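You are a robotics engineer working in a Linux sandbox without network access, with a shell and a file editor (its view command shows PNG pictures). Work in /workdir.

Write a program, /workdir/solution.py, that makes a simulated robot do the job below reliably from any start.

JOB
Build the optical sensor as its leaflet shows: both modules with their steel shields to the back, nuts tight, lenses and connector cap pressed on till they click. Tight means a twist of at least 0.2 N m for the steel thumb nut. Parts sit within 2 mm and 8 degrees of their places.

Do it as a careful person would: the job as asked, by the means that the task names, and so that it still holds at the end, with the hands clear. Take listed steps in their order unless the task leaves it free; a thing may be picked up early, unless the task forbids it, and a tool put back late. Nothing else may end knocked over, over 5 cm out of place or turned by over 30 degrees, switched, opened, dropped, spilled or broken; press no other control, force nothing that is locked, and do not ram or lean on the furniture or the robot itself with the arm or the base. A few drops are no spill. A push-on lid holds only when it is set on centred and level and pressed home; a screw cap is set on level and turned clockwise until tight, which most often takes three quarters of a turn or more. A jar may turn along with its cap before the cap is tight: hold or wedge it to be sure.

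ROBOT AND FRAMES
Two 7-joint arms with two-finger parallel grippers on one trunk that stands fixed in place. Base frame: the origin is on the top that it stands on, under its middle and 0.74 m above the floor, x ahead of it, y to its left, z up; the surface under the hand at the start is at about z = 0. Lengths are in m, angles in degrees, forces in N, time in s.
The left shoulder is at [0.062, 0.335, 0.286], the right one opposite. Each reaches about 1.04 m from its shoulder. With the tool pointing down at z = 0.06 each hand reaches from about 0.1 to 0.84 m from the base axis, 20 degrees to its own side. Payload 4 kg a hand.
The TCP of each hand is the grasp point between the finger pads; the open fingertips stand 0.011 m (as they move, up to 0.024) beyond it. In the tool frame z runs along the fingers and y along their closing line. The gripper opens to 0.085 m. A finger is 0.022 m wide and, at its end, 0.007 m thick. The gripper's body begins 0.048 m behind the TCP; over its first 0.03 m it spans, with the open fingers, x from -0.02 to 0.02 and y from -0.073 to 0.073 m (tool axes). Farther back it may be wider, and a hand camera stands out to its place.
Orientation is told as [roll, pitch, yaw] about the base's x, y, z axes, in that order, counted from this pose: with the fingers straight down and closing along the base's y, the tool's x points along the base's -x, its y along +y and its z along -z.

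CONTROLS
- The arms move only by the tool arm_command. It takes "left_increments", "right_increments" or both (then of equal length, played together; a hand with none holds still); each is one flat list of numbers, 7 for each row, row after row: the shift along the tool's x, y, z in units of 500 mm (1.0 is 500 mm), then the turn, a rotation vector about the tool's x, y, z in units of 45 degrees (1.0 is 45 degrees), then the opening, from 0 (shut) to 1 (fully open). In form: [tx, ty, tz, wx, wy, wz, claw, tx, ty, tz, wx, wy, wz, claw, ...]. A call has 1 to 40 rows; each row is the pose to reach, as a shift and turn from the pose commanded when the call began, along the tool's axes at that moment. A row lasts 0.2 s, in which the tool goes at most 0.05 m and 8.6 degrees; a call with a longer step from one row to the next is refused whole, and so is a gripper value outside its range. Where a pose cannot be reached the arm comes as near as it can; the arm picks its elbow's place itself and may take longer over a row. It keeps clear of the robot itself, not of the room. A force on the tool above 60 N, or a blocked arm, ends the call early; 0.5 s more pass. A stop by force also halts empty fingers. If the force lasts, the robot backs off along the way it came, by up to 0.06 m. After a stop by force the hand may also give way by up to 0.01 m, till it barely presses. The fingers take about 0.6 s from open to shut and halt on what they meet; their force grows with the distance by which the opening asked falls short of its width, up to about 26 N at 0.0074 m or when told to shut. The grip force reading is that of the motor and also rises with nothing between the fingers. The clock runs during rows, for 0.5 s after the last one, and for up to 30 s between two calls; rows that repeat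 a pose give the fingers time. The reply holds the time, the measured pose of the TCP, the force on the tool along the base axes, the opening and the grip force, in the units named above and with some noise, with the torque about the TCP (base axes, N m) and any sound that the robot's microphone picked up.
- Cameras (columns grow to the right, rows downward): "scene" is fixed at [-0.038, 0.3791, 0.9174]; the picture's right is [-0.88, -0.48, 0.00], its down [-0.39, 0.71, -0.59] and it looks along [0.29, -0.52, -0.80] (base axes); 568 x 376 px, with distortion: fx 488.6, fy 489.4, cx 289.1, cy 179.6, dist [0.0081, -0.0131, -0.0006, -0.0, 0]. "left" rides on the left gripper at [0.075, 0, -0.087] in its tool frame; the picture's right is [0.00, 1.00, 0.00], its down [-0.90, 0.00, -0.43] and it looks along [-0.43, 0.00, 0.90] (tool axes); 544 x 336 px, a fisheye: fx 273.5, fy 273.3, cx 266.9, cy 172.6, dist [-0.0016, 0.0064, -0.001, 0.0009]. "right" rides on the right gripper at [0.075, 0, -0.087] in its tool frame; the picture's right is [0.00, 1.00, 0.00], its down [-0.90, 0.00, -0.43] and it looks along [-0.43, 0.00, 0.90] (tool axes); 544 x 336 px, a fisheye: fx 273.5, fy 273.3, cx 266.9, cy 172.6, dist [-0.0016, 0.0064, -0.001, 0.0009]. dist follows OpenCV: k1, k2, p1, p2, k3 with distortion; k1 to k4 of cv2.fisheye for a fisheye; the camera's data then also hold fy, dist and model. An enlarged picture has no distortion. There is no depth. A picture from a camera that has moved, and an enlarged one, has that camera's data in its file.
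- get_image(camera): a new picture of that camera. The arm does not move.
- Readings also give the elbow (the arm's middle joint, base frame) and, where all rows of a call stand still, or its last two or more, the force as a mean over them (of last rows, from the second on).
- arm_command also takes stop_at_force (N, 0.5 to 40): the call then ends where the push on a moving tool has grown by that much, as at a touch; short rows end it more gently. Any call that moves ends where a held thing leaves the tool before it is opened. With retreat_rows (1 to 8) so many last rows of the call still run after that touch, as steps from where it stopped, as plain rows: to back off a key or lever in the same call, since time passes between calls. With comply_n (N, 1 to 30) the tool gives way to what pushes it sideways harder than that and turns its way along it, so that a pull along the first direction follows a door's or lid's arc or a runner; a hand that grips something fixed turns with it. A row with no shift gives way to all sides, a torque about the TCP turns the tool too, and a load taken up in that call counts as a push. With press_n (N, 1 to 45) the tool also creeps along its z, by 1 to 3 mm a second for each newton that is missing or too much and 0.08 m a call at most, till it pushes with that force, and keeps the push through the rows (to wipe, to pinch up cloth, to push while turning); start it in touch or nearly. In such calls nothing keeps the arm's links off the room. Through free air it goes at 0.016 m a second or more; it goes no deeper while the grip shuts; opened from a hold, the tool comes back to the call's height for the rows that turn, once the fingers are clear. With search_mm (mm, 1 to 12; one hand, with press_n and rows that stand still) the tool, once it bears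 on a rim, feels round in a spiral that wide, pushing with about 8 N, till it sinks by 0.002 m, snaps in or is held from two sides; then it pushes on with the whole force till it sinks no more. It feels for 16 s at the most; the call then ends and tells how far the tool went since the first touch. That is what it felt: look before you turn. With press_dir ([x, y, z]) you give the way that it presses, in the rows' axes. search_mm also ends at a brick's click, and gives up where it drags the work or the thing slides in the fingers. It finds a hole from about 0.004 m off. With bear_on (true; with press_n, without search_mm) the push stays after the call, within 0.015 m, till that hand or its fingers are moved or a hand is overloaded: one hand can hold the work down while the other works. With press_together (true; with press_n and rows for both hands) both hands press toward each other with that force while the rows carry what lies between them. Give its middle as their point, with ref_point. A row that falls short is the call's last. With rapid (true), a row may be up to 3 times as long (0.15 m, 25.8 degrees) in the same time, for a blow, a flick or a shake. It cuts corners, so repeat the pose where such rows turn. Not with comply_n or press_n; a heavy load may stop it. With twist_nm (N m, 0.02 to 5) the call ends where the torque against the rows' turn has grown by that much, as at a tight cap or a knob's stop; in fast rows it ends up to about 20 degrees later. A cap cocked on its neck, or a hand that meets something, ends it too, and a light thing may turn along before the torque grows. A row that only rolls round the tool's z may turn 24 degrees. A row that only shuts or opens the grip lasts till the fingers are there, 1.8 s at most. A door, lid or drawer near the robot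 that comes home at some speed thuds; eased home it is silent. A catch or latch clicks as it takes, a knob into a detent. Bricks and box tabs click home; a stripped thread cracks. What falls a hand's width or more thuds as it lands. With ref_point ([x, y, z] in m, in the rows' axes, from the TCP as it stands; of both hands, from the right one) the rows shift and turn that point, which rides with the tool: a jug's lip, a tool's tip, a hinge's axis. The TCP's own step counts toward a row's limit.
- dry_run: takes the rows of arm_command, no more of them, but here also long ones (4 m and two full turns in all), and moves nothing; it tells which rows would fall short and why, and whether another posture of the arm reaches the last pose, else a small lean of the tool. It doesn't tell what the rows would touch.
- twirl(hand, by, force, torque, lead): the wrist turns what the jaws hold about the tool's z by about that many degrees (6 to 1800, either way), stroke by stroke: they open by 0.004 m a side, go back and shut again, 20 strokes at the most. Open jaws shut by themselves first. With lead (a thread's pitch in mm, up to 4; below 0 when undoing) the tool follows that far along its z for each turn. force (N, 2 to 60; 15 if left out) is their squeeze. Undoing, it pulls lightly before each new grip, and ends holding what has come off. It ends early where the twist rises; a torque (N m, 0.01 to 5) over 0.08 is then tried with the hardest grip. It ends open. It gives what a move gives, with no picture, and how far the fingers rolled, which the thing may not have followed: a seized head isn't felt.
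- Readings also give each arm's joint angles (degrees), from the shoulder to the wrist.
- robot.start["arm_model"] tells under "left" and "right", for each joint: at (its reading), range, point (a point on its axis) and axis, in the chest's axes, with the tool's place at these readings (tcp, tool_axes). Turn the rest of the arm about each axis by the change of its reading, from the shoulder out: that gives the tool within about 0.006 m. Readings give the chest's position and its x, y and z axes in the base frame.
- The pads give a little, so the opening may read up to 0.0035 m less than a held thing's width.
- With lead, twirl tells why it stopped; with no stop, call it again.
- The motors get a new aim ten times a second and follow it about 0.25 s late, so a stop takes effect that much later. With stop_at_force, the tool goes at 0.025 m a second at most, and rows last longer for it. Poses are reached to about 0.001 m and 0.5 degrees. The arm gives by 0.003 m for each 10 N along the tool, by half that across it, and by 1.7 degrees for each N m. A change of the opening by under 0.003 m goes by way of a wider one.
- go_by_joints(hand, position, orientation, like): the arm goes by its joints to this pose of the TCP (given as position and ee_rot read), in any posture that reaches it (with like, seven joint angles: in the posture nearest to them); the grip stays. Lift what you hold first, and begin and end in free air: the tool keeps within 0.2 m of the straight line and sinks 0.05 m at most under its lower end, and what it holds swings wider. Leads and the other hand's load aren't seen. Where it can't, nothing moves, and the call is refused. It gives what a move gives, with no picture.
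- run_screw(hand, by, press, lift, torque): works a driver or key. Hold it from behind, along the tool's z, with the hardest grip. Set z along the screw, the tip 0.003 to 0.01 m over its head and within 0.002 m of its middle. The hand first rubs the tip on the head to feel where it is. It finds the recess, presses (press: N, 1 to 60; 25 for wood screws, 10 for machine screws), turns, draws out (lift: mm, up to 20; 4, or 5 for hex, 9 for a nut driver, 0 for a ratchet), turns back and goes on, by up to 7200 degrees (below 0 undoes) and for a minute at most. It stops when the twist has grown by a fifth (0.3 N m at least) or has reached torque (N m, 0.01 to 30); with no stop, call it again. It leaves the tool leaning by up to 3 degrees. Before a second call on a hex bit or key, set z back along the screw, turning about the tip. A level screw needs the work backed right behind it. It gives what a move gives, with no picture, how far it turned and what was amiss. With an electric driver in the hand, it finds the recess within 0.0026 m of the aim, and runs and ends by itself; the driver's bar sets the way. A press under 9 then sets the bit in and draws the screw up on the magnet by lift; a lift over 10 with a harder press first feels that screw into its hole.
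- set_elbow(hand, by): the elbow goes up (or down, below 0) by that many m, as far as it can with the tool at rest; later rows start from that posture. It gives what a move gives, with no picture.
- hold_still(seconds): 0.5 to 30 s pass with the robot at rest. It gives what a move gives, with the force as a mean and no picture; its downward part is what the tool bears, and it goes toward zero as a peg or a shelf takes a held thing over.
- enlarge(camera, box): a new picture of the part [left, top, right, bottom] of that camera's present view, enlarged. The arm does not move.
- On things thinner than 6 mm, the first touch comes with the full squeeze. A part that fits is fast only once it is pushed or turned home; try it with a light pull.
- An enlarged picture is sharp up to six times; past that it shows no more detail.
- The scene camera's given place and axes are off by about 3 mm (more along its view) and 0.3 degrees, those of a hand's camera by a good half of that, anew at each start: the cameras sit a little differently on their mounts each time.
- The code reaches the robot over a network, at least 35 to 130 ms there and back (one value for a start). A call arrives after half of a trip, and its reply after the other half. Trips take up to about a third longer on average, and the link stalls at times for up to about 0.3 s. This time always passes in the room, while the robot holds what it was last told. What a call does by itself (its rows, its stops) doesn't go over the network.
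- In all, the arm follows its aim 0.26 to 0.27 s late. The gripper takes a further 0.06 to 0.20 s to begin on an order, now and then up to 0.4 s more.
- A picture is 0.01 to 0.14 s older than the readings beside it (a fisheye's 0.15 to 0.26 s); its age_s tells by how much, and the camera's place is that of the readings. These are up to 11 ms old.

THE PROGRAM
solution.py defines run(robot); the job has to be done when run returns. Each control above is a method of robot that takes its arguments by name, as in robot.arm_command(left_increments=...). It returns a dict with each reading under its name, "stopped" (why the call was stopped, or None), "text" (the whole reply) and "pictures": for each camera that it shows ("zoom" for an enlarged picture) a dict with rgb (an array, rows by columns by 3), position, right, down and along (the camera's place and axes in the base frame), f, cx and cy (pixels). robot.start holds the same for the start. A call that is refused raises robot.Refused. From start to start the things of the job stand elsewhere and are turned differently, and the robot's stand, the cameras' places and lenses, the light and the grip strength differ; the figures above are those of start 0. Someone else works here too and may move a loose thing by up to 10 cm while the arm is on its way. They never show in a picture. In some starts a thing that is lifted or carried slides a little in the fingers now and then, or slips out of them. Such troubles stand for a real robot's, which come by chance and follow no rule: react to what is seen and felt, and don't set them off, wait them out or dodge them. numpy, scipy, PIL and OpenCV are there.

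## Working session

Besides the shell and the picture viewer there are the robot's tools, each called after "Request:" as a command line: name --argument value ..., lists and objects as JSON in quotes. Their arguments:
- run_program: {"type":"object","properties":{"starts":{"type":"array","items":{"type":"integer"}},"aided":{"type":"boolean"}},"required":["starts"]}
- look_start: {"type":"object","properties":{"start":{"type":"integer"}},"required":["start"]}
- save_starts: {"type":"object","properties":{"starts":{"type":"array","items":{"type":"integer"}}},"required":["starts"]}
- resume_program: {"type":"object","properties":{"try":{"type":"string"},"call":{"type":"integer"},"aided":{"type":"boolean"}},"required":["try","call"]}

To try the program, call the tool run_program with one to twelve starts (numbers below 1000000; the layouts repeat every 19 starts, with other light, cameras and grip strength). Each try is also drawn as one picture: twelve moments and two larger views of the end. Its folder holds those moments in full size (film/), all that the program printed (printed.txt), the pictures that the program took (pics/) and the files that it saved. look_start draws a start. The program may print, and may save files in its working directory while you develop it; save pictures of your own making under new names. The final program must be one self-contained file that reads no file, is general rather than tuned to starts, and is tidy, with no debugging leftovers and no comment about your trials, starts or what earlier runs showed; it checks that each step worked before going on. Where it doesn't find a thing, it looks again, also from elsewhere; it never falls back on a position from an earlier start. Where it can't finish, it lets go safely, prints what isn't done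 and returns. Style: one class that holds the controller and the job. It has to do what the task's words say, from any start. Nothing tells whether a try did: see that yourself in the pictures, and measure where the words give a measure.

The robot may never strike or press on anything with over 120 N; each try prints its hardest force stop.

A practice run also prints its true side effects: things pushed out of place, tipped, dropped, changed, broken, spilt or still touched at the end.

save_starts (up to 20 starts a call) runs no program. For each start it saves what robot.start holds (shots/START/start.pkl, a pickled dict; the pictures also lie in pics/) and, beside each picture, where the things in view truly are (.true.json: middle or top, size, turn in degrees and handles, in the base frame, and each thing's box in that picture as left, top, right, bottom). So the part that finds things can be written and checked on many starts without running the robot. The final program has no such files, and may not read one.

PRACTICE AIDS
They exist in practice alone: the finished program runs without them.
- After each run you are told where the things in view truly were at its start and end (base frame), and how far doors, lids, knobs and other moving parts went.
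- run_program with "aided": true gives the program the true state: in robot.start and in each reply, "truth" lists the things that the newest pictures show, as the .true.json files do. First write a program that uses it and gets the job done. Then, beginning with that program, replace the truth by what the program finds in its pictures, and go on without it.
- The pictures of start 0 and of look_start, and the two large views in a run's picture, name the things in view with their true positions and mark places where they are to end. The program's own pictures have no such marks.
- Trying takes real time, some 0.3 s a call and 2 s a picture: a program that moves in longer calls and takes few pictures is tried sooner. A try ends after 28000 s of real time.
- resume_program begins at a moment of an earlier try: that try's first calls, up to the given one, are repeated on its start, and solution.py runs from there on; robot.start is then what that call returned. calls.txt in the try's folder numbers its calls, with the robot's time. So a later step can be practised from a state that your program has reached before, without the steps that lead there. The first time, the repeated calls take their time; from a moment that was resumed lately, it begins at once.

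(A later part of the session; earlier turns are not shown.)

```bash
cd /workdir; sed -n 331,620p src/d_job.py; cat dev/log.py dev/lib.py tools/vw.py tools/mk.sh
```

```text
    def settings(self, hand, name):
        """The ways in which a hand can set a part in, each as (rank, hold, width, posture over the seat)."""
        part, seat, solids = PARTS[name], self.seat(name), self.obstacles(hand, name, "base")
        ways = []
        for rank, yaw in enumerate(part.turns):
            hold, width = grasp(part, yaw)
            angles = self.approach(hand, seat, hold, width + 0.008, solids)
            if angles is not None:
                ways.append((rank // 2, hold, width, angles))
        if "nut" in name:
            sweep = np.vstack([moved(seat @ hold, hand_balls(0.04)) for hold, _ in (grasp(part, y) for y in part.turns)])
            clear = gaps(sweep, solids).min() > CLEARANCE
            ways = [(2 * (hand == "right"), *way[1:]) for way in ways if clear and 0 < way[3][6] < 100]
        return ways

    def best_plan(self, name, pose, settings):
        """The quickest way to take a part from a pose to its seat, as (hand, part's pose, hold, width), or None."""
        part, plans = PARTS[name], []
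        for hand in SIDE:
            solids = self.obstacles(hand, name)
            for (rank, hold, width, end), yaw in itertools.product(settings[hand], range(0, 360, max(part.alike, 30))):
                start = self.approach(hand, pose @ turn("z", yaw), hold, width + 0.016, solids)
                if start is not None:
                    time = np.abs(start - self.angles(hand)).max() + 1.5 * np.abs(end - start).max()
                    time += 200 * rank + 150 * (hand != self.hand) + 400 * (hand not in self.mounts)
                    plans.append((time, (hand, pose @ turn("z", yaw), hold, width)))
        return min(plans, key=lambda plan: plan[0], default=(0, None))[1]

    def plan(self, name):
        return self.best_plan(name, self.places[name], {hand: self.settings(hand, name) for hand in SIDE})

    def free_spots(self, name, near):
        """Poses on the table with room round them for a part, those near a point and with much room first."""
        part, balls = PARTS[name], part_balls(PARTS[name])
        spots = [flat(x, y, 0, yaw) for x in np.arange(0.14, 0.5, 0.02) for y in np.arange(-0.3, 0.31, 0.02)
                 for yaw in range(0, part.alike, 30)]
        room = gaps(np.vstack([moved(spot, balls) for spot in spots]), self.obstacles(self.hand, name))
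        room = room.reshape(len(spots), -1).min(1)
        cost = np.linalg.norm(np.array(spots)[:, :2, 3] - near[:2], axis=1) - 6 * np.minimum(room, 0.045)
        return [spots[k] for k in np.argsort(cost) if room[k] > 0.015]

    def holds(self, name, tilts):
        """The ways in which a part can be taken where it lies, each as (hand, hold, width)."""
        part = PARTS[name]
        yaws = range(0, 360, 20 if part.alike < 90 else 90)
        return [(hand, hold, width) for hand in SIDE for hold, width in (grasp(part, y, t) for y in yaws for t in tilts)
                if width < 0.075 and self.approach(hand, self.places[name], hold, width + 0.016,
                                                   self.obstacles(hand, name)) is not None]

    def ferry_plan(self, name, spots, serves):
        """A way to bring a part to the first of some spots that serves, as (hand, hold, width, spot), or None."""
        part = PARTS[name]
        for tilts in ((0,), TILTS[:2], TILTS[2:4], TILTS[4:]):
            holds = self.holds(name, tilts)
            for spot in spots if holds else ():
                ways = []
                for (hand, hold, width), yaw in itertools.product(holds, range(0, 360, max(part.alike, 90))):
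                    end = self.approach(hand, spot @ turn("z", yaw), hold, width + 0.01, self.obstacles(hand, name))
                    if end is not None:
                        start = arm_angles(hand, hover(self.places[name]) @ hold)
                        ways.append((np.abs(end - start).max() + 100 * (hand != self.hand) + width / MM,
                                     (hand, hold, width, spot @ turn("z", yaw))))
                if ways and serves(spot):
                    return min(ways, key=lambda way: way[0])[1]
        return None

    def awkward_parts(self, base):
        """How many loose parts would have to be moved first with the base in a pose; many if one can't go in."""
        before, self.places["base"] = self.places["base"], base
        count = 0
        for name in (name for name in self.places if name not in self.built):
            settings = {hand: self.settings(hand, name) for hand in SIDE}
            count += 20 if not any(settings.values()) else self.best_plan(name, self.places[name], settings) is None
        self.places["base"] = before
        return count

    def base_plan(self):
        """A way to bring the bare base to where the hands can serve it better, or None if it stands well."""
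        now = self.awkward_parts(self.places["base"])
        if now < 2:
            return None
        spots = [spot for spot in self.free_spots("base", np.array([0.33, 0]))[:200]
                 if self.ferry_plan("base", [spot], lambda _: True)][:24]
        counts = [self.awkward_parts(spot) for spot in spots]
        better = [spots[k] for k in np.argsort(counts, kind="stable") if counts[k] <= now - 2]
        return self.ferry_plan("base", better, lambda _: True)

    # ------------------------------------------------------------ handling

    def pick(self, name, hand, hold, width):
        part = PARTS[name]
        self.use(hand)
        self.set_opening(width + 0.016)
        self.travel(arm_angles(hand, hover(self.places[name]) @ hold))
        if self.spot(name) > 0.015:
            raise RuntimeError(f"the {name} lies elsewhere")
        target = self.places[name] @ hold
        self.move(hover(self.places[name]) @ hold)
        above = shift(z=min(part.bounds[-1, 2] + 0.006, 0.03)) @ target
        if self.move(above, 0.005, stop_at_force=5) or self.move(target, 0.002, stop_at_force=4) and (
                self.tool()[2, 3] > target[2, 3] + 1.5 * MM):
            raise RuntimeError(f"the fingers met something on the way to the {name}")
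        if self.spot(name, 0.008) > 0.004:
            raise RuntimeError(f"the {name} has moved")
        self.set_opening(0)
        if not -4 * MM < self.width() - width < 2.5 * MM:
            self.set_opening(width + 0.016)
            raise RuntimeError(f"the fingers didn't close on the {name} as they should")
        offset = np.linalg.inv(hold) @ np.linalg.inv(self.places[name]) @ self.tool()
        self.held, self.grip = name, shift(-offset[0, 3], 0, -offset[2, 3]) @ np.linalg.inv(hold)
        self.move(shift(z=0.01) @ self.aim, 0.005)
        self.move(hover(self.aim @ self.grip) @ np.linalg.inv(self.grip))

    def release(self):
        self.held = None
        self.set_opening(self.width() + 0.009)
        self.rise()

    def rise(self):
        """Takes the empty hand straight up, clear of the parts."""
        height = CARRY + 0.025 - self.aim[2, 3]
        if height > MM:
            self.move(shift(z=min(height, 0.01)) @ self.aim, 0.005)
            self.move(shift(z=CARRY + 0.025 - self.aim[2, 3]) @ self.aim)

    def put_down(self, spot):
        name, hold = self.held, np.linalg.inv(self.grip)
        self.travel(arm_angles(self.hand, hover(spot) @ hold))
        if not self.move(shift(z=0.012) @ spot @ hold, 0.005, stop_at_force=5):
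            self.move(shift(z=-0.002) @ spot @ hold, 0.0015, stop_at_force=3)
        self.release()
        self.note(name, spot)
        self.spot(name)

    def ferry(self, name, way):
        if way is None:
            raise RuntimeError(f"no hand can get at the {name}")
        self.pick(name, *way[:3])
        self.put_down(way[3])

    def give_up_hold(self):
        """Sets what the hand holds down on a free spot."""
        name, hold = self.held, np.linalg.inv(self.grip)
        solids = self.obstacles(self.hand, name)
        self.move(hover(self.aim @ self.grip) @ hold)
        for spot in self.free_spots(name, self.aim[:2, 3]):
            for yaw in range(0, 360, max(PARTS[name].alike, 60)):
                if self.approach(self.hand, spot @ turn("z", yaw), hold, self.width() + 0.01, solids) is not None:
                    return self.put_down(spot @ turn("z", yaw))
        raise RuntimeError(f"there is no free spot for the {name}")

    def measure_grip(self):
        """Measures how the held part sits in the fingers."""
        part, tool = PARTS[self.held], self.tool()
        view = dict(self.look(apply(tool @ self.grip, part.bounds * 1.3)), balls=np.zeros((0, 4)))
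        pose, score = fit(view, part.marks, tool @ self.grip, SLIDING, (3, 2, 1.5, 1, 1), tool)
        return pose, score

    def bring_over(self, name):
        """Carries a part to the base, measures the base and the hold, and gives the tool's pose at the seat."""
        hold, solids = np.linalg.inv(self.grip), self.obstacles(self.hand, name)
        sideways = [(0, 0.095), (0, -0.095)]
        stands = [arm_angles(self.hand, hover(self.seat(name)) @ hold @ shift(*offset))
                  for offset in ([] if name in LARGE_PARTS else [(-0.04, 0)]) + sideways + [(0, 0)]]
        stands = [angles for angles in stands if angles is not None
                  and gaps(arm_balls(self.hand, angles, self.carried()), solids).min() > 2 * CLEARANCE]
        if not stands:
            raise RuntimeError("the hand can't get over the base")
        self.travel(stands[0])
        if self.spot("base") > 0.015:
            raise RuntimeError("the base has moved")
        self.measure_grip()
        self.move(hover(self.seat(name)) @ hold)
        return self.seat(name) @ hold

    def lower(self, name, target, forces):
        """Lowers the held part into its seat, pushing harder step by step; gives how high it stays above it."""
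        part = PARTS[name]
        entry = shift(z=part.entry + 2 * MM - part.seat[2, 3]) @ target
        if not self.move(entry, 0.004, stop_at_force=4):
            self.move(self.aim @ np.linalg.inv(self.tool()) @ entry)
            for force in forces:
                self.move(shift(z=target[2, 3] - self.aim[2, 3] - 0.0004 * force - MM) @ self.aim, 0.0015,
                          stop_at_force=force)
                if self.is_home(name, target):
                    break
        return self.tool()[2, 3] - target[2, 3]

    def is_home(self, name, target):
        if name == "cap" or "lens" in name:
            return self.heard.rfind("snap") > self.heard.rfind("pop")
        return self.tool()[2, 3] - target[2, 3] < (7.5 if "nut" in name else 1.6) * MM

    def tighten(self, name):
        """Runs the held nut down its stud till the twist tells that it is tight."""
        hold, self.held = np.linalg.inv(self.grip), None
        for torque in (NUT_TORQUE,) * 3 + (0.23,):
            reply = self.call("twirl", hand=self.hand, by=900, force=15, torque=torque, lead=1.0)
            if "twist" in (reply["stopped"] or ""):
                break
        self.aim, self.opening = self.tool(), self.width()
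        height = self.aim[2, 3] - (self.seat(name) @ hold)[2, 3]
        self.rise()
        self.move(shift(z=0.03) @ self.aim)
        if "twist" not in (reply["stopped"] or "") or height > 3 * MM:
            raise RuntimeError(f"the {name} didn't come tight")

    def inspect(self, name):
        """Makes sure by a picture that a part sits in its place."""
        part = PARTS[name]
        view = self.look_at(self.places["base"], PARTS["base"].bounds)
        base, score = fit(view, stack_marks(self.built + [name]), self.places["base"])
        pose, own_score = fit(view, part.marks, base @ part.seat)
        if min(score, own_score) < 0.45 or np.linalg.norm((pose - base @ part.seat)[:2, 3]) > 2 * MM:
            raise RuntimeError(f"the {name} doesn't show in its place")
        self.places["base"] = base
        self.built.append(name)

    def mount(self, name):
        """Takes a part from where it lies and builds it in."""
        if name not in self.places or "base" not in self.places:
            self.survey([name, "base"])
        if self.built == ["base"]:
            way = self.base_plan()
            if way:
                self.ferry("base", way)
        plan = self.plan(name)
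        if plan is None:
            settings = {hand: self.settings(hand, name) for hand in SIDE}
            self.ferry(name, self.ferry_plan(name, self.free_spots(name, self.places[name][:2, 3]),
                                             lambda spot: self.best_plan(name, spot, settings)))
            plan = self.plan(name)
        if plan is None:
            raise RuntimeError(f"no hand can bring the {name} to its place")
        hand, self.places[name], hold, width = plan
        if hand not in self.mounts:
            self.use(hand)
            self.calibrate()
        self.pick(name, hand, hold, width)
        for _ in range(3):
            target = self.bring_over(name)
            self.heard = ""
            self.lower(name, target, (8, 14, 20) if name == "cap" or "lens" in name else (4, 9))
            if self.is_home(name, target):
                break
            self.move(hover(self.aim @ self.grip) @ np.linalg.inv(self.grip), 0.005)
        else:
            raise RuntimeError(f"the {name} doesn't go in")
        del self.places[name]
        if "nut" in name:
            self.tighten(name)
        else:
            self.release()
        self.inspect(name)

    def clear_hand(self):
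        if self.held:
            self.give_up_hold()
        self.rise()

    def attempt(self, step, *arguments):
        """Tries a step till it works; tells whether it did."""
        for _ in range(TRIES):
            try:
                self.clear_hand()
                step(*arguments)
                return True
            except (RuntimeError, self.robot.Refused) as trouble:
                print(f"Setback: {trouble}")
        return False

    def build(self):
        self.stand(*OVERLOOKS[0])
        if self.attempt(self.survey, list(PARTS)):
            for name in list(PARTS)[1:]:
                if not self.attempt(self.mount, name):
                    break
        self.attempt(self.park)
        missing = [name for name in PARTS if name not in self.built]
        print("Not built in: " + ", ".join(missing) if missing else "The sensor is built.")


def run(robot):
    SensorBuilder(robot).build()


import pickle, os, time, traceback
np.set_printoptions(precision=1, suppress=True, linewidth=200)
TN={'base':'sensor base','gasket':'orange gasket','board':'circuit board','red module':'red emitter module','yellow module':'yellow receiver module','baffle':'light baffle','hood':'sensor hood','first nut':'steel thumb nut','second nut':'steel thumb nut','red lens':'red lens barrel','yellow lens':'yellow lens barrel','cap':'connector cap'}
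FITS=[]
_fit=fit
def fit(view, marks, guess, *a, **k):
    pose,score=_fit(view,marks,guess,*a,**k); FITS.append((view.get('n'),marks,pose,score,guess)); del FITS[:-400]; return pose,score
def d6(a,b):
    s=between(a,b); return np.r_[s[:3]*1000,np.degrees(s[3:])]
class Logged(SensorBuilder):
    def __init__(s,robot):
        s.f=open('log.txt','w'); s.views=[]; s.truth=[]; s.nc=0; s.depth=0; super().__init__(robot)
    def say(s,*a): print(f"{s.reading['t']:5.0f} #{s.nc}",*a,file=s.f,flush=True)
    def call(s,control,**k):
        s.nc+=1
        try: r=super().call(control,**k)
        except Exception as e: s.say('REFUSED',control,e); raise
        if control=='enlarge': s.pic=r['pictures']['zoom']; s.truth=r.get('truth') or []
        h=s.hand
        if control in('arm_command','twirl','go_by_joints'):
            ex={a:b for a,b in k.items() if a in('stop_at_force','torque','twist_nm','by')}
            s.say('   .',control[:3],h[0],ex or '',np.array(r[h+'_position'])*1000,'F',r[h+'_contact_force'],'w%.1f'%(r[h+'_gripper_width']*1000),'g%.0f'%r[h+'_finger_force'],r.get('heard') or '',(r['stopped'] or '')[:110],*( [r.get('fingers rolled'),r[h+'_joint angles']] if control=='twirl' else []))
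        return r
    def look(s,*a,**k):
        v=super().look(*a,**k); v['n']=len(s.views)
        s.views.append(dict(jpg=cv2.imencode('.jpg',s.pic['rgb'],[1,95])[1],t=s.reading['t'],truth=s.truth,tool=s.tool(),grip=s.grip,held=s.held,fits=[],tag='',**{q:v[q] for q in('pose','f','centre','balls','least')})); return v
    def tr(s,name,pose):
        out=[]
        for t in s.truth:
            if t['name']==TN[name]:
                P=flat(*t['centre'][:2],t['foot_top_z'][0],t['yaw'])@shift(-0.0195*(name=='base')); P=turned_like(PARTS[name],P,pose); out.append((apart(PARTS[name],P,pose),f"truth err {d6(P,pose)[[0,1,2,5]]} tilt {t.get('tilt')}"))
        return min(out)[1] if out else ''
    def keep(s,tag,n=1,best=False):
        v=s.views[-1]; F=[f for f in FITS if f[0]==len(s.views)-1]; F=[max(F,key=lambda f:f[3])] if best and F else F[-n:]
        v['tag']=tag; v['fits']=[f[1:] for f in F]; return F
    def spot(s,name,*a,**k):
        try: return super().spot(name,*a,**k)
        finally:
            for F in s.keep('spot '+name,best=True): s.say(f'spot {name} v{F[0]} s={F[3]:.2f} moved',d6(F[4],F[2])[[0,1,5]],s.tr(name,F[2]))
    def measure_grip(s,*a,**k):
        r=super().measure_grip(*a,**k); F=s.keep('grip '+s.held,best=True)[0]; T=np.linalg.inv(s.tool())
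        D=T@F[2]@np.linalg.inv(T@F[4]); s.say(f'grip {s.held} v{F[0]} s={F[3]:.2f}',(T@F[2]-T@F[4])[:3,3]*1000,d6(np.eye(4),D)[3:],s.tr(s.held,F[2])); return r
    def inspect(s,name,*a):
        try: return super().inspect(name,*a)
        finally:
            A,B=s.keep('inspect '+name,2); s.say(f'inspect {name} v{A[0]} s={A[3]:.2f}/{B[3]:.2f} base',d6(A[4],A[2])[[0,1,5]],'own',d6(B[4],B[2])[[0,1,5]],s.tr('base',A[2]),s.tr(name,B[4]))
    def calibrate(s):
        super().calibrate(); s.say('calib',s.hand,np.round(d6(np.eye(4),s.mounts[s.hand]),2).tolist(),s.tr('base',s.places['base']))
    def survey(s,w):
        n=len(s.views); s.say('survey',w if len(w)<5 else 'all')
        try: super().survey(w)
        finally: s.say('surveyed',f'v{n}..{len(s.views)-1}',{k:(p[:3,3]*1000).round().astype(int).tolist() for k,p in s.places.items()})
    def pick(s,name,hand,hold,width):
        s.say('PICK',name,hand,'tilt %.0f'%np.degrees(np.arccos(min(1,-hold[2,2]))),'w',width,'from',s.places[name][:3,3]*1000); return super().pick(name,hand,hold,width)
    def put_down(s,spot): s.say('PUT',s.held,spot[:3,3]*1000); return super().put_down(spot)
    def lower(s,name,target,*a):
        r=super().lower(name,target,*a); s.say(f'lowered {name}: off',d6(target,s.tool())); return r
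    def attempt(s,step,*a):
        def f(*a):
            try: step(*a)
            except Exception as e: s.say('SETBACK',repr(e)); raise
        return super().attempt(f,*a)
def run(robot):
    b=Logged(robot); t0=time.process_time()
    try: b.build()
    finally: pickle.dump(b.views,open('views.pkl','wb')); b.say('cpu',time.process_time()-t0)
import pickle,sys,time,json,glob,os
sys.path.insert(0,'/workdir/tools'); from mont import mont; from lay import things
for f in ('a_head','b_parts','c_arm','d_job'): exec(open(f'/workdir/src/{f}.py').read())
np.set_printoptions(precision=2,suppress=True,linewidth=200)
TN={'base':'sensor base','gasket':'orange gasket','board':'circuit board','red module':'red emitter module','yellow module':'yellow receiver module','baffle':'light baffle','hood':'sensor hood','first nut':'steel thumb nut','second nut':'steel thumb nut','red lens':'red lens barrel','yellow lens':'yellow lens barrel','cap':'connector cap','leaflet':'sensor leaflet'}
def tposes(T,name):
    out=[]
    for t in T:
        if t['name']==TN[name]:
            P=flat(*t['centre'][:2],t['foot_top_z'][0],t['yaw'])
            out.append(P@shift(-0.0195) if name=='base' else P@shift(0,-0.1) if name=='leaflet' else P)
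    return out
def mkview(p,balls=np.zeros((0,4)),least=0.7):
    u,_,vt=np.linalg.svd(np.c_[p['right'],p['down'],p['along']]); T=shift(*p['position']); T[:3,:3]=u@vt
    return dict(pose=T,f=p['f'],centre=np.array([p['cx'],p['cy']]),maps=colour_maps(p['rgb']),rgb=p['rgb'],balls=balls,least=least)
def draw(v,marks,pose,im=None,k=1.0,col=(0,255,255)):
    if im is None: im=cv2.resize(v['rgb'],None,fx=k,fy=k,interpolation=cv2.INTER_CUBIC)
    for c,_,_ in marks:
        X=outline(v,apply(pose,c),120)[0]
        for u,s in zip(np.round((project(v,X)[0]+.5)*k-.5).astype(int),in_sight(v,X)):
            if 0<=u[0]<im.shape[1] and 0<=u[1]<im.shape[0]: im[u[1],u[0]]=col if s else (255,0,255)
    return im
exec(open('/workdir/dev/lib.py').read())
def load(run):
    V=pickle.load(open(glob.glob(f'/workdir/runs/{run}/views.pkl')[0],'rb'))
    return V
def full(v):
    v['rgb']=cv2.imdecode(v['jpg'],1); v['maps']=colour_maps(v['rgb']); return v
if __name__=='__main__':
    V=load(sys.argv[1]); sel=sys.argv[2]
    idx=eval(sel) if sel[0] in '[r' else [i for i,v in enumerate(V) if any(w in v['tag'] for w in sel.split(','))]
    ims=[]
    for i in idx:
        v=full(V[i]); im=v['rgb'].copy()
        for (m,p,s,g),c in zip(v['fits'],((0,255,255),(255,255,255))): draw(v,m,p,im,col=c)
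        ims.append(im)
    mont(ims,'/workdir/out/a.png',int(sys.argv[3]),float(sys.argv[4]),[f"{i} {V[i]['tag']} "+' '.join('%.2f'%f[2] for f in V[i]['fits']) for i in idx])
cd /workdir; cat src/a_head.py src/b_parts.py src/c_arm.py src/d_job.py > out/final.py
if [ "$1" = final ]; then cp out/final.py solution.py; else cat out/final.py dev/log.py $1 > solution.py; fi
python3 -m pyflakes out/final.py 2>/dev/null; python3 -c "import ast;ast.parse(open('/workdir/solution.py').read())"; date
```

```bash
cd /workdir; ls runs/019_start4 runs/019_start0; grep -v "   \. " runs/019_start4/log.txt | cut -c1-230
```

```text
runs/019_start0:
calls.txt
film
film.png
log.txt
pics
printed.txt
solution.py
views.pkl

runs/019_start4:
calls.txt
film
film.png
log.txt
pics
printed.txt
solution.py
views.pkl
   19 #4 survey all
   22 #26 surveyed v0..18 {'gasket': [394, 30, 10], 'hood': [114, -155, 0], 'board': [483, 93, 0], 'base': [435, -190, 0], 'cap': [266, -144, 0], 'first nut': [272, -245, 0], 'red module': [225, -104, 0], 'baffle': [309, 128, 0], 
   42 #30 spot base v19 s=0.82 moved [ 3.4 -0.   0. ] truth err [-0.2  0.2 -0.  -0.4] tilt 0
   66 #47 calib right [-1.28, 1.31, -2.27, -0.05, 0.05, 0.01] truth err [-0.4  1.3 -0.  -0.3] tilt 0
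   66 #47 PICK gasket right tilt 0 w 0.056 from [393.5  29.6  10. ]
   76 #51 spot gasket v26 s=1.00 moved [-4.6 -1.3  0.1] truth err [-0.   1.2 -0.   0.2] tilt 0
   83 #56 spot gasket v27 s=1.00 moved [-0.2 -0.1  0. ] truth err [-0.2  1.1 -0.   0.2] tilt 0
   92 #62 spot base v28 s=0.81 moved [-0.   0.3 -0.1] truth err [-0.5  1.6 -0.  -0.4] tilt 0
   92 #63 grip gasket v29 s=0.98 [-0.  -0.8  0.8] [0.  0.3 0. ] truth err [-0.6  0.8 -0.1  0.4] tilt 0
  104 #67 lowered gasket: off [-0.6  0.1 -0.5 -0.  -0.  -0.2]
  108 #72 inspect gasket v30 s=0.88/0.86 base [-0.2  0.6 -0.4] own [-0.5  0.1  0.4] truth err [-0.7  2.2 -0.  -0.8] tilt 0 truth err [-0.6  0.5 -0.  -0.8] tilt 0
  108 #72 PICK board right tilt 0 w 0.04 from [482.6  92.9  -0. ]
  115 #76 spot board v31 s=0.96 moved [-2.7 -2.8  0. ] truth err [ 0.7 -0.  -0.   0.3] tilt 0
  122 #81 spot board v32 s=0.95 moved [ 0.2 -0.1  0.1] truth err [ 0.9 -0.1 -0.   0.4] tilt 0
  134 #87 spot base v33 s=0.62 moved [-0.6  0.   0.2] truth err [-1.3  2.3 -0.  -0.6] tilt 0
  134 #87 SETBACK RuntimeError("the base isn't where it was")
  135 #88 PUT board [ 360. -240.    0.]
  149 #96 spot board v34 s=0.96 moved [-1.7  0.1  0.1] truth err [-0.7  0.1 -0.   0.1] tilt 0
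  149 #96 survey ['board', 'base']
  157 #117 surveyed v35..52 {'hood': [111, -154, 0], 'board': [360, -242, 0], 'cap': [266, -144, 0], 'first nut': [270, -244, 0], 'red module': [223, -103, 0], 'baffle': [306, 130, 0], 'second nut': [405, -467, 0], 'red lens': [50
  157 #117 PICK board right tilt 0 w 0.04 from [ 360.1 -242.    -0. ]
  176 #121 spot board v53 s=0.96 moved [ 1.   0.6 -0. ] truth err [ 0.   0.5 -0.   0.1] tilt 0
  183 #126 spot board v54 s=0.95 moved [-0.   0.2  0. ] truth err [ 0.   0.7 -0.   0.1] tilt 0
  190 #132 spot base v55 s=0.81 moved [-4.5  1.1 -0.4] truth err [-0.4  2.7 -0.  -1.1] tilt 0
  190 #133 grip board v56 s=0.95 [ 0.1 -0.8  0.9] [ 0.  -0.1  0.1] truth err [-0.5  1.  -0.9 -0. ] tilt 0
  199 #138 lowered board: off [-0.8  0.4 -8.8 -0.3 -0.3  0.1]
  205 #142 spot base v57 s=0.80 moved [ 4.   0.1 -0.5] truth err [-0.4  2.8 -0.  -1. ] tilt 0
  205 #143 grip board v58 s=0.95 [ 0.1 -1.   0.8] [ 0.  -0.1  0.1] truth err [-0.7  1.2 -1.2 -0.3] tilt 0
  214 #148 lowered board: off [ 0.3 -0.2 -8.8 -0.2 -0.1 -0.3]
  219 #152 spot base v59 s=0.82 moved [-0.1 -0.3  0. ] truth err [-0.6  2.5 -0.  -1. ] tilt 0
  219 #153 grip board v60 s=0.95 [-0.2 -0.7  0.7] [ 0.  -0.1  0.1] truth err [-1.3  0.8 -1.  -0.2] tilt 0
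  228 #158 lowered board: off [ 0.8 -0.9 -8.8 -0.2 -0.1  0.1]
  231 #159 SETBACK RuntimeError("the board doesn't go in")
  232 #160 PUT board [ 360. -280.    0.]
  253 #168 spot board v61 s=0.96 moved [ 1.1 -0.2  0. ] truth err [ 1.1 -0.2 -0.   0. ] tilt 0
  253 #168 PICK board right tilt 0 w 0.04 from [ 359.8 -281.1   -0. ]
  257 #172 spot board v62 s=0.96 moved [-0.1 -0.2 -0. ] truth err [ 1.  -0.4 -0.   0. ] tilt 0
  264 #177 spot board v63 s=0.95 moved [0.5 0.3 0. ] truth err [ 1.5 -0.  -0.   0.1] tilt 0
  280 #183 spot base v64 s=0.80 moved [ 4.3 -0.1 -0.6] truth err [-0.5  3.  -0.  -1. ] tilt 0
  280 #184 grip board v65 s=0.95 [-2.  -1.1  0.8] [ 0. -0. -0.] truth err [-0.8  0.9 -0.2 -0.1] tilt 1
  289 #189 lowered board: off [-0.1  0.5 -8.7 -0.2 -0.1  0.1]
  294 #193 spot base v66 s=0.82 moved [-0.3 -0.3 -0. ] truth err [-0.8  2.7 -0.  -1. ] tilt 0
  294 #194 grip board v67 s=0.95 [-2.3 -0.9  0.8] [ 0. -0.  0.] truth err [-0.6  1.2 -0.9 -0.1] tilt 0
  303 #199 lowered board: off [-0.3  0.5 -8.8 -0.1 -0.1  0.2]
  308 #203 spot base v68 s=0.79 moved [ 0.4  0.1 -0. ] truth err [-0.4  2.7 -0.  -1. ] tilt 0
  308 #204 grip board v69 s=0.95 [-1.9 -0.8  0.7] [ 0.  -0.1  0. ] truth err [-0.6  0.5 -0.8 -0.2] tilt 0
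  318 #209 lowered board: off [ 0.1 -0.1 -8.8 -0.1 -0.1 -0.3]
  320 #210 SETBACK RuntimeError("the board doesn't go in")
  321 #211 PUT board [ 360. -280.    0.]
  334 #219 spot board v70 s=0.96 moved [-1.6  0.6  0. ] truth err [-0.6  0.6 -0.   0. ] tilt 0
  334 #219 PICK board right tilt 0 w 0.04 from [ 359.4 -281.6   -0. ]
  337 #223 spot board v71 s=0.96 moved [-0.4  0.3 -0. ] truth err [-1.   0.9 -0.   0. ] tilt 0
  345 #228 spot board v72 s=0.95 moved [0.  0.1 0. ] truth err [-0.9  1.  -0.   0.1] tilt 0
  352 #234 spot base v73 s=0.80 moved [ 0.1  0.1 -0. ] truth err [-0.4  2.9 -0.  -1. ] tilt 0
  352 #235 grip board v74 s=0.95 [ 0.1 -1.1  0.9] [ 0.  -0.1 -0.1] truth err [-0.9  1.3 -1.   0.2] tilt 0
  361 #240 lowered board: off [-0.7 -0.4 -9.2  0.1  0.   0.3]
  366 #244 spot base v75 s=0.82 moved [ 0.  -0.2  0. ] truth err [-0.3  2.7 -0.  -1. ] tilt 0
  366 #245 grip board v76 s=0.95 [ 0.2 -0.9  0.9] [ 0.  -0.1 -0. ] truth err [-0.3  1.1 -1.   0.1] tilt 0
  375 #250 lowered board: off [ 0.2 -1.  -8.9 -0.  -0.  -0.1]
  380 #254 spot base v77 s=0.83 moved [-0.2 -0.1 -0. ] truth err [-0.5  2.5 -0.  -1. ] tilt 0
  380 #255 grip board v78 s=0.95 [-0.  -0.9  0.7] [ 0.  -0.1 -0. ] truth err [-1.2  0.9 -1.1  0.1] tilt 0
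  389 #260 lowered board: off [ 0.3 -0.3 -9.3 -0.  -0.  -0.1]
  392 #261 SETBACK RuntimeError("the board doesn't go in")
  392 #262 PUT board [ 360. -280.    0.]
  405 #270 spot board v79 s=0.96 moved [ 0.4 -0.   0.1] truth err [-0.6  1.  -0.   0.1] tilt 0
  405 #270 PICK board right tilt 0 w 0.04 from [ 360.  -279.6   -0. ]
  408 #274 spot board v80 s=0.96 moved [-0.3  0.1  0. ] truth err [-0.9  1.1 -0.   0.1] tilt 0
  416 #279 spot board v81 s=0.95 moved [ 0.3 -0.1  0. ] truth err [-0.5  1.1 -0.   0.1] tilt 0
  423 #285 spot base v82 s=0.83 moved [0.  0.2 0. ] truth err [-0.5  2.7 -0.  -1. ] tilt 0
  423 #286 grip board v83 s=0.95 [-0.5 -0.9  1. ] [ 0.  -0.1  0. ] truth err [-0.9  1.1 -1.3  0.2] tilt 0
  431 #291 lowered board: off [-0.2 -0.  -8.7 -0.2 -0.1  0.6]
  437 #295 spot base v84 s=0.80 moved [ 0.7 -0.1 -0.6] truth err [-0.5  2.7 -0.  -1. ] tilt 0
  437 #296 grip board v85 s=0.95 [-0.3 -1.   0.9] [ 0.  -0.1 -0. ] truth err [-0.9  0.7 -1.  -0.2] tilt 0
  446 #301 lowered board: off [-0.3  0.7 -8.6 -0.5 -0.2 -0.3]
  451 #305 spot base v86 s=0.82 moved [-0.   0.1 -0. ] truth err [-0.5  2.8 -0.  -1. ] tilt 0
  451 #306 grip board v87 s=0.95 [-0.1 -1.   0.7] [ 0.  -0.1 -0. ] truth err [-0.8  0.7 -0.8 -0.1] tilt 0
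  460 #311 lowered board: off [-0.5  0.4 -8.5 -0.4 -0.7  0.3]
  463 #312 SETBACK RuntimeError("the board doesn't go in")
  463 #313 PUT board [ 360. -280.    0.]
  477 #321 spot board v88 s=0.96 moved [0.2 0.6 0.2] truth err [-0.8  0.6 -0.   0.2] tilt 0
  477 #321 PICK board right tilt 0 w 0.04 from [ 359.4 -279.8   -0. ]
  480 #325 spot board v89 s=0.96 moved [-0.4 -0.   0. ] truth err [-1.2  0.6 -0.   0.2] tilt 0
  488 #330 spot board v90 s=0.95 moved [0.3 0.1 0. ] truth err [-0.9  0.6 -0.   0.3] tilt 0
  495 #336 spot base v91 s=0.81 moved [ 0.2 -0.3  0. ] truth err [-0.3  2.5 -0.  -1. ] tilt 0
  495 #337 grip board v92 s=0.95 [ 0.1 -0.9  1. ] [ 0. -0. -0.] truth err [-0.3  0.4 -0.9  0. ] tilt 0
  504 #341 lowered board: off [-0.2  1.8 -0.2  0.   0.2 -0.1]
  508 #346 inspect board v93 s=0.86/0.95 base [-0.1 -0.4  0.3] own [ 0.1 -0.2 -0.4] truth err [-0.4  2.1 -0.  -0.6] tilt 0 truth err [-0.7  1.7 -0.   0.4] tilt 0
  508 #346 PICK red module right tilt 0 w 0.026000000000000002 from [ 222.8 -103.3   -0. ]
  513 #350 spot red module v94 s=1.00 moved [ 0.4 -0.3  0.4] truth err [-0.6  0.5 -0.   0. ] tilt 0
  520 #355 spot red module v95 s=0.93 moved [-0.1  0.3 -0.9] truth err [-0.7  0.8 -0.  -0.9] tilt 0
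  528 #361 spot base v96 s=0.89 moved [-0.  -0.4 -0.2] truth err [-0.5  1.7 -0.  -0.9] tilt 0
  528 #362 grip red module v97 s=0.96 [-1.3 -0.7  0.5] [0.  1.2 0. ] truth err [-1.7  0.7 -1.4  0.4] tilt 1
  535 #366 lowered red module: off [-0.1  0.4 -0.4 -0.   0.   0.2]
  539 #371 inspect red module v98 s=0.87/0.98 base [0.2 0.4 0. ] own [-0.1  0.1  0.2] truth err [-0.3  2.  -0.  -0.8] tilt 0 truth err [-0.8  0.7 -0.   0.2] tilt 0
  539 #371 PICK yellow module right tilt 0 w 0.026000000000000002 from [117.  103.1   0. ]
  548 #375 spot yellow module v99 s=1.00 moved [0.9 1.  1.9] truth err [-0.9  0.7 -0.   0.1] tilt 0
  555 #380 spot yellow module v100 s=0.93 moved [ 0.  -0.1 -1. ] truth err [-0.9  0.6 -0.  -0.9] tilt 0
  566 #386 spot base v101 s=0.88 moved [-0.1  0.1 -0. ] truth err [-0.4  2.1 -0.  -0.8] tilt 0
  566 #387 grip yellow module v102 s=0.93 [-0.2 -0.9  0.7] [0.  1.7 0. ] truth err [-1.9  0.7 -0.8 -0.7] tilt 0
  573 #391 lowered yellow module: off [-0.6  0.8 -1.5  0.3 -0.4 -0.1]
  577 #396 inspect yellow module v103 s=0.83/0.79 base [-0.3 -0.1  0.1] own [ 0.3 -0.1 -0.1] truth err [-0.6  2.  -0.  -0.7] tilt 0 truth err [-0.7  0.4 -0.   0.3] tilt 0
  577 #396 PICK baffle right tilt 0 w 0.008 from [306.2 129.6   0. ]
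  582 #400 spot baffle v104 s=1.00 moved [-0.7 -0.7  0.5] truth err [ 0.9 -0.6  0.  -0.1] tilt 0
  589 #405 spot baffle v105 s=1.00 moved [0.1 0.6 0. ] truth err [ 1.  -0.   0.  -0.1] tilt 0
  599 #411 spot base v106 s=0.91 moved [ 0.6 -0.3  0.1] truth err [-0.   1.7 -0.  -0.7] tilt 0
  599 #412 grip baffle v107 s=0.73 [-0.4  0.1 -0.3] [-0.  -0.4  0.1] truth err [1.  1.3 0.1 0.3] tilt 5
  607 #416 lowered baffle: off [-0.4 -0.2  0.2  0.   0.1 -0.1]
  611 #421 inspect baffle v108 s=0.84/0.86 base [-0.4  0.3 -0.1] own [-0.3 -0.8  0.7] truth err [-0.4  2.  -0.  -0.7] tilt 0 truth err [-0.3  0.3 -0.   0.3] tilt 0
  626 #427 spot base v109 s=0.81 moved [2.8 0.8 0.1] truth err [ 2.4  2.7 -0.  -0.6] tilt 0
  648 #444 calib left [2.29, -1.54, -1.49, 0.06, -0.05, -0.07] truth err [ 0.6  0.8 -0.  -0.8] tilt 0
  648 #444 PICK hood left tilt 0 w 0.056 from [ 111.5 -153.8   -0. ]
  654 #448 spot hood v116 s=0.93 moved [ 2.   1.8 -0.2] truth err [ 0.4  0.8 -0.   0. ] tilt 0
  662 #453 spot hood v117 s=0.93 moved [ 0.1 -0.  -0.1] truth err [ 0.5  0.8 -0.  -0.1] tilt 0
  671 #459 spot base v118 s=0.77 moved [-2.2 -0.3 -0.1] truth err [ 0.8  0.3 -0.  -0.4] tilt 0
  671 #460 grip hood v119 s=0.93 [-1.1 -1.   0.5] [0. 0. 0.] truth err [ 1.5 -0.8 -0.2 -0. ] tilt 0
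  684 #464 lowered hood: off [ 0.3  1.  -0.3  0.1 -0.2 -0. ]
  689 #469 inspect hood v120 s=0.60/0.98 base [ 0.2  0.5 -0.1] own [ 0.  0. -0.] truth err [ 1.   0.7 -0.  -0.5] tilt 0 truth err [ 1.2 -1.  -0.  -0.5] tilt 0
  689 #469 PICK first nut left tilt 0 w 0.024399999999999998 from [ 269.7 -244.2    0. ]
  693 #473 spot first nut v121 s=1.00 moved [  2.3  -1.1 -14.2] truth err [ 1.2 -0.3  0.   0. ] tilt 0
  700 #478 spot first nut v122 s=1.00 moved [-0.3  0.2  5.4] truth err [ 0.8 -0.4 -0.   0. ] tilt 0
  707 #484 spot base v123 s=0.45 moved [0.  0.8 1.9] truth err [ 1.1  1.5 -0.   1.5] tilt 0
  707 #484 SETBACK RuntimeError("the base isn't where it was")
  708 #485 PUT first nut [ 440. -200.    0.]
  721 #492 spot first nut v124 s=0.54 moved [ 0.7 -2.1 15.1] truth err [-26.8   0.3 -43.    0. ] tilt 0
  721 #492 survey ['first nut', 'base']
  764 #563 surveyed v125..178 {'cap': [269, -147, 0], 'second nut': [436, -198, 0], 'red lens': [506, -421, 0], 'yellow lens': [240, -299, 0], 'first nut': [405, -467, 0]}
  764 #563 SETBACK RuntimeError('not found: base')
  764 #563 survey ['first nut', 'base']
  799 #634 surveyed v179..232 {'cap': [269, -146, 0], 'second nut': [436, -197, 0], 'red lens': [506, -421, 0], 'yellow lens': [240, -299, 0], 'first nut': [405, -467, 0]}
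  799 #634 SETBACK RuntimeError('not found: base')
  799 #634 survey ['first nut', 'base']
  834 #705 surveyed v233..286 {'cap': [268, -147, 0], 'second nut': [436, -197, 0], 'red lens': [505, -421, 0], 'yellow lens': [239, -299, 0], 'first nut': [405, -466, 0]}
  834 #705 SETBACK RuntimeError('not found: base')
  834 #705 survey ['first nut', 'base']
  868 #776 surveyed v287..340 {'cap': [269, -146, 0], 'second nut': [436, -198, 0], 'red lens': [505, -422, 0], 'yellow lens': [240, -299, 0], 'first nut': [405, -467, 0]}
  868 #776 SETBACK RuntimeError('not found: base')
  870 #778 cpu 73.014651389
```

```bash
cd /workdir; grep -v "   \. " runs/019_start0/log.txt | cut -c1-200
```

```text
   18 #4 survey all
   21 #26 surveyed v0..18 {'gasket': [307, 24, 10], 'board': [334, 232, 0], 'hood': [456, -466, 0], 'base': [384, -163, 0], 'cap': [179, -259, 0], 'first nut': [152, -140, 0], 'baffle': [376, 125, 0],
   54 #30 spot base v19 s=0.80 moved [ 0.4  0.2 -0.2] truth err [-0.7  1.  -0.   0. ] tilt 0
   77 #47 calib right [-1.12, -0.88, -2.79, 0.1, -0.01, 0.03] truth err [ 0.7 -0.7 -0.  -0.1] tilt 0
   77 #47 PICK gasket right tilt 0 w 0.056 from [307.1  23.6  10. ]
   87 #51 spot gasket v26 s=1.00 moved [-1.3 -0.9 -0.2] truth err [ 0.1 -0.6 -0.   0.1] tilt 0
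   93 #56 spot gasket v27 s=1.00 moved [ 0.  0. -0.] truth err [ 0.1 -0.5 -0.   0.1] tilt 0
  100 #62 spot base v28 s=0.74 moved [ 3.9 -0.5  0.5] truth err [ 0.4 -1.4 -0.   0.5] tilt 0
  100 #63 grip gasket v29 s=1.00 [-0.4 -0.6  0.4] [0.  0.1 0. ] truth err [ 0.2 -1.2 -0.  -0.2] tilt 0
  112 #67 lowered gasket: off [ 0.2  0.3  0.  -0.2 -0.3  0.3]
  117 #72 inspect gasket v30 s=0.71/0.98 base [ 0.5 -0.2 -0.2] own [ 0.1 -0.1 -0.3] truth err [ 0.9 -1.6 -0.   0.3] tilt 0 truth err [ 0.5 -0.2 -0.   0.3] tilt 0
  117 #72 PICK board right tilt 0 w 0.04 from [334.1 231.9  -0. ]
  122 #76 spot board v31 s=0.96 moved [-4.3  2.7 -0.2] truth err [-0.3 -0.5 -0.  -0.2] tilt 0
  130 #81 spot board v32 s=0.96 moved [ 0.1 -0.2  0. ] truth err [-0.2 -0.7 -0.  -0.1] tilt 0
  138 #87 spot base v33 s=0.68 moved [-5.1  0.2  0.2] truth err [ 0.6 -1.6 -0.   0.3] tilt 0
  138 #88 grip board v34 s=0.95 [-1.6 -0.8  0.4] [ 0.  -0.4  0.1] truth err [ 0.5 -1.  -0.4 -0.5] tilt 0
  147 #93 lowered board: off [-0.7 -0.3 -9.1 -0.1 -0.   0.3]
  152 #97 spot base v35 s=0.72 moved [-4.7  0.2  0.2] truth err [ 1.  -1.3 -0.   0.8] tilt 0
  152 #98 grip board v36 s=0.95 [-1.4 -0.8  0.8] [ 0.  -0.3  0.1] truth err [ 0.7 -0.2 -0.9 -0.6] tilt 0
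  160 #103 lowered board: off [  0.   -0.6 -12.2   0.1   0.3   0.1]
  165 #107 spot base v37 s=0.72 moved [-0.6 -0.4 -0.5] truth err [ 0.4 -1.7 -0.   0.3] tilt 0
  165 #108 grip board v38 s=0.94 [-0.6 -0.9  3.1] [0.  0.4 0.2] truth err [ 0.2 -0.6  0.5 -0.5] tilt 0
  175 #113 lowered board: off [ 0.6  0.7 -3.5 -0.3 -0.   0.1]
  178 #114 SETBACK RuntimeError("the board doesn't go in")
  179 #115 PUT board [420. -20.   0.]
  184 #116 survey ['board', 'base']
  190 #137 surveyed v39..56 {'hood': [458, -465, 0], 'base': [386, -161, 0], 'cap': [179, -259, 0], 'first nut': [154, -138, 0], 'baffle': [378, 128, 0], 'second nut': [298, -425, 0], 'red module': [2
  190 #137 PICK board right tilt 0 w 0.04 from [425.9 -35.2   0. ]
  208 #141 spot board v57 s=0.96 moved [ 1.7 -1.2  0.1] truth err [ 0.4 -0.5 -0.  -0.4] tilt 0
  215 #146 spot board v58 s=0.95 moved [ 0.1 -0.1 -0. ] truth err [ 0.5 -0.6 -0.  -0.4] tilt 0
  225 #152 spot base v59 s=0.72 moved [-0.3 -1.5  0.2] truth err [-0.5 -1.  -0.   0.4] tilt 0
  225 #153 grip board v60 s=0.95 [ 0.4 -0.7  0.8] [ 0.  -0.4  0.1] truth err [ 0.6 -0.4 -0.7  0.2] tilt 1
  234 #157 lowered board: off [-0.7  0.4 -0.5 -0.   0.1  0.2]
  238 #162 inspect board v61 s=0.84/0.95 base [ 0.4 -0.1 -0. ] own [-0.   0.  -0.1] truth err [-0.1 -1.1 -0.   0.3] tilt 0 truth err [ 0.2 -0.4 -0.   0.3] tilt 0
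  238 #162 PICK red module right tilt 0 w 0.026000000000000002 from [ 216.  -102.3    0. ]
  246 #166 spot red module v62 s=0.90 moved [ 1.6 -0.1  0.2] truth err [ 1.5  0.2 -0.  -0. ] tilt 0
  253 #171 spot red module v63 s=0.86 moved [ 0.2 -0.3  2. ] truth err [ 1.7 -0.1  0.   2. ] tilt 0
  263 #177 spot base v64 s=0.87 moved [-0.  -0.3 -0. ] truth err [-0.1 -1.4 -0.   0.3] tilt 0
  263 #178 grip red module v65 s=0.95 [-0.3 -0.7  0.3] [ 0.   1.7 -0.1] truth err [ 1.6 -0.6 -1.2  0.3] tilt 0
  272 #183 lowered red module: off [-0.6  0.2 -0.5 -0.3 -0.1  0.1]
  276 #188 inspect red module v66 s=0.87/0.98 base [-0.   0.   0.1] own [-0.1 -0.1 -0.4] truth err [-0.2 -1.3 -0.   0.4] tilt 0 truth err [ 0.2 -0.8 -0.   0.4] tilt 0
  276 #188 PICK yellow module right tilt 15 w 0.015 from [105.   58.7   0. ]
  283 #192 spot yellow module v67 s=0.83 moved [ 1.2  2.9 -0. ] truth err [ 0.5  1.  -0.   0.2] tilt 0
  290 #197 spot yellow module v68 s=0.62 moved [-0.1  3.5  0.3] truth err [ 0.7  1.7  0.  -0.3] tilt 0
  290 #197 SETBACK RuntimeError("the yellow module isn't where it was")
  292 #199 survey ['yellow module', 'base']
  300 #221 surveyed v69..86 {'hood': [458, -466, 0], 'base': [385, -161, 0], 'cap': [179, -259, 0], 'first nut': [153, -138, 0], 'baffle': [378, 127, 0], 'second nut': [298, -426, 0], 'red lens': [230
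  300 #221 PICK yellow module right tilt 15 w 0.026000000000000002 from [104.9  58.4   0. ]
  318 #226 spot yellow module v87 s=0.95 moved [ 0.8  2.5 -0.7] truth err [-0.2  0.8 -0.  -0.4] tilt 0
  325 #231 spot yellow module v88 s=0.77 moved [-0.8  0.1 -0.4] truth err [-0.9  0.8  0.  -0.8] tilt 0
  329 #234 PUT yellow module [140.  60.   0.]
  338 #237 SETBACK RuntimeError('the yellow module has left the fingers')
  340 #239 survey ['yellow module', 'base']
  381 #311 surveyed v89..142 {'hood': [458, -465, 0], 'base': [385, -161, 0], 'cap': [179, -260, 0], 'first nut': [153, -138, 0], 'baffle': [376, 127, 0], 'second nut': [298, -425, 0], 'red lens': [23
  381 #311 SETBACK RuntimeError('not found: yellow module')
  381 #311 survey ['yellow module', 'base']
  416 #382 surveyed v143..196 {'hood': [458, -465, 0], 'base': [385, -161, 0], 'cap': [178, -260, 0], 'first nut': [153, -138, 0], 'baffle': [378, 127, 0], 'second nut': [298, -425, 0], 'red lens': [2
  416 #382 SETBACK RuntimeError('not found: yellow module')
  416 #382 survey ['yellow module', 'base']
  450 #453 surveyed v197..250 {'hood': [458, -464, 0], 'base': [385, -160, 0], 'cap': [178, -260, 0], 'first nut': [153, -137, 0], 'baffle': [376, 127, 0], 'second nut': [298, -425, 0], 'red lens': [2
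  450 #453 SETBACK RuntimeError('not found: yellow module')
  450 #453 survey ['yellow module', 'base']
  482 #524 surveyed v251..304 {'hood': [458, -465, 0], 'base': [386, -161, 0], 'cap': [179, -259, 0], 'first nut': [154, -138, 0], 'baffle': [378, 127, 0], 'second nut': [298, -425, 0], 'red lens': [2
  482 #524 SETBACK RuntimeError('not found: yellow module')
  483 #526 cpu 98.301283788
```

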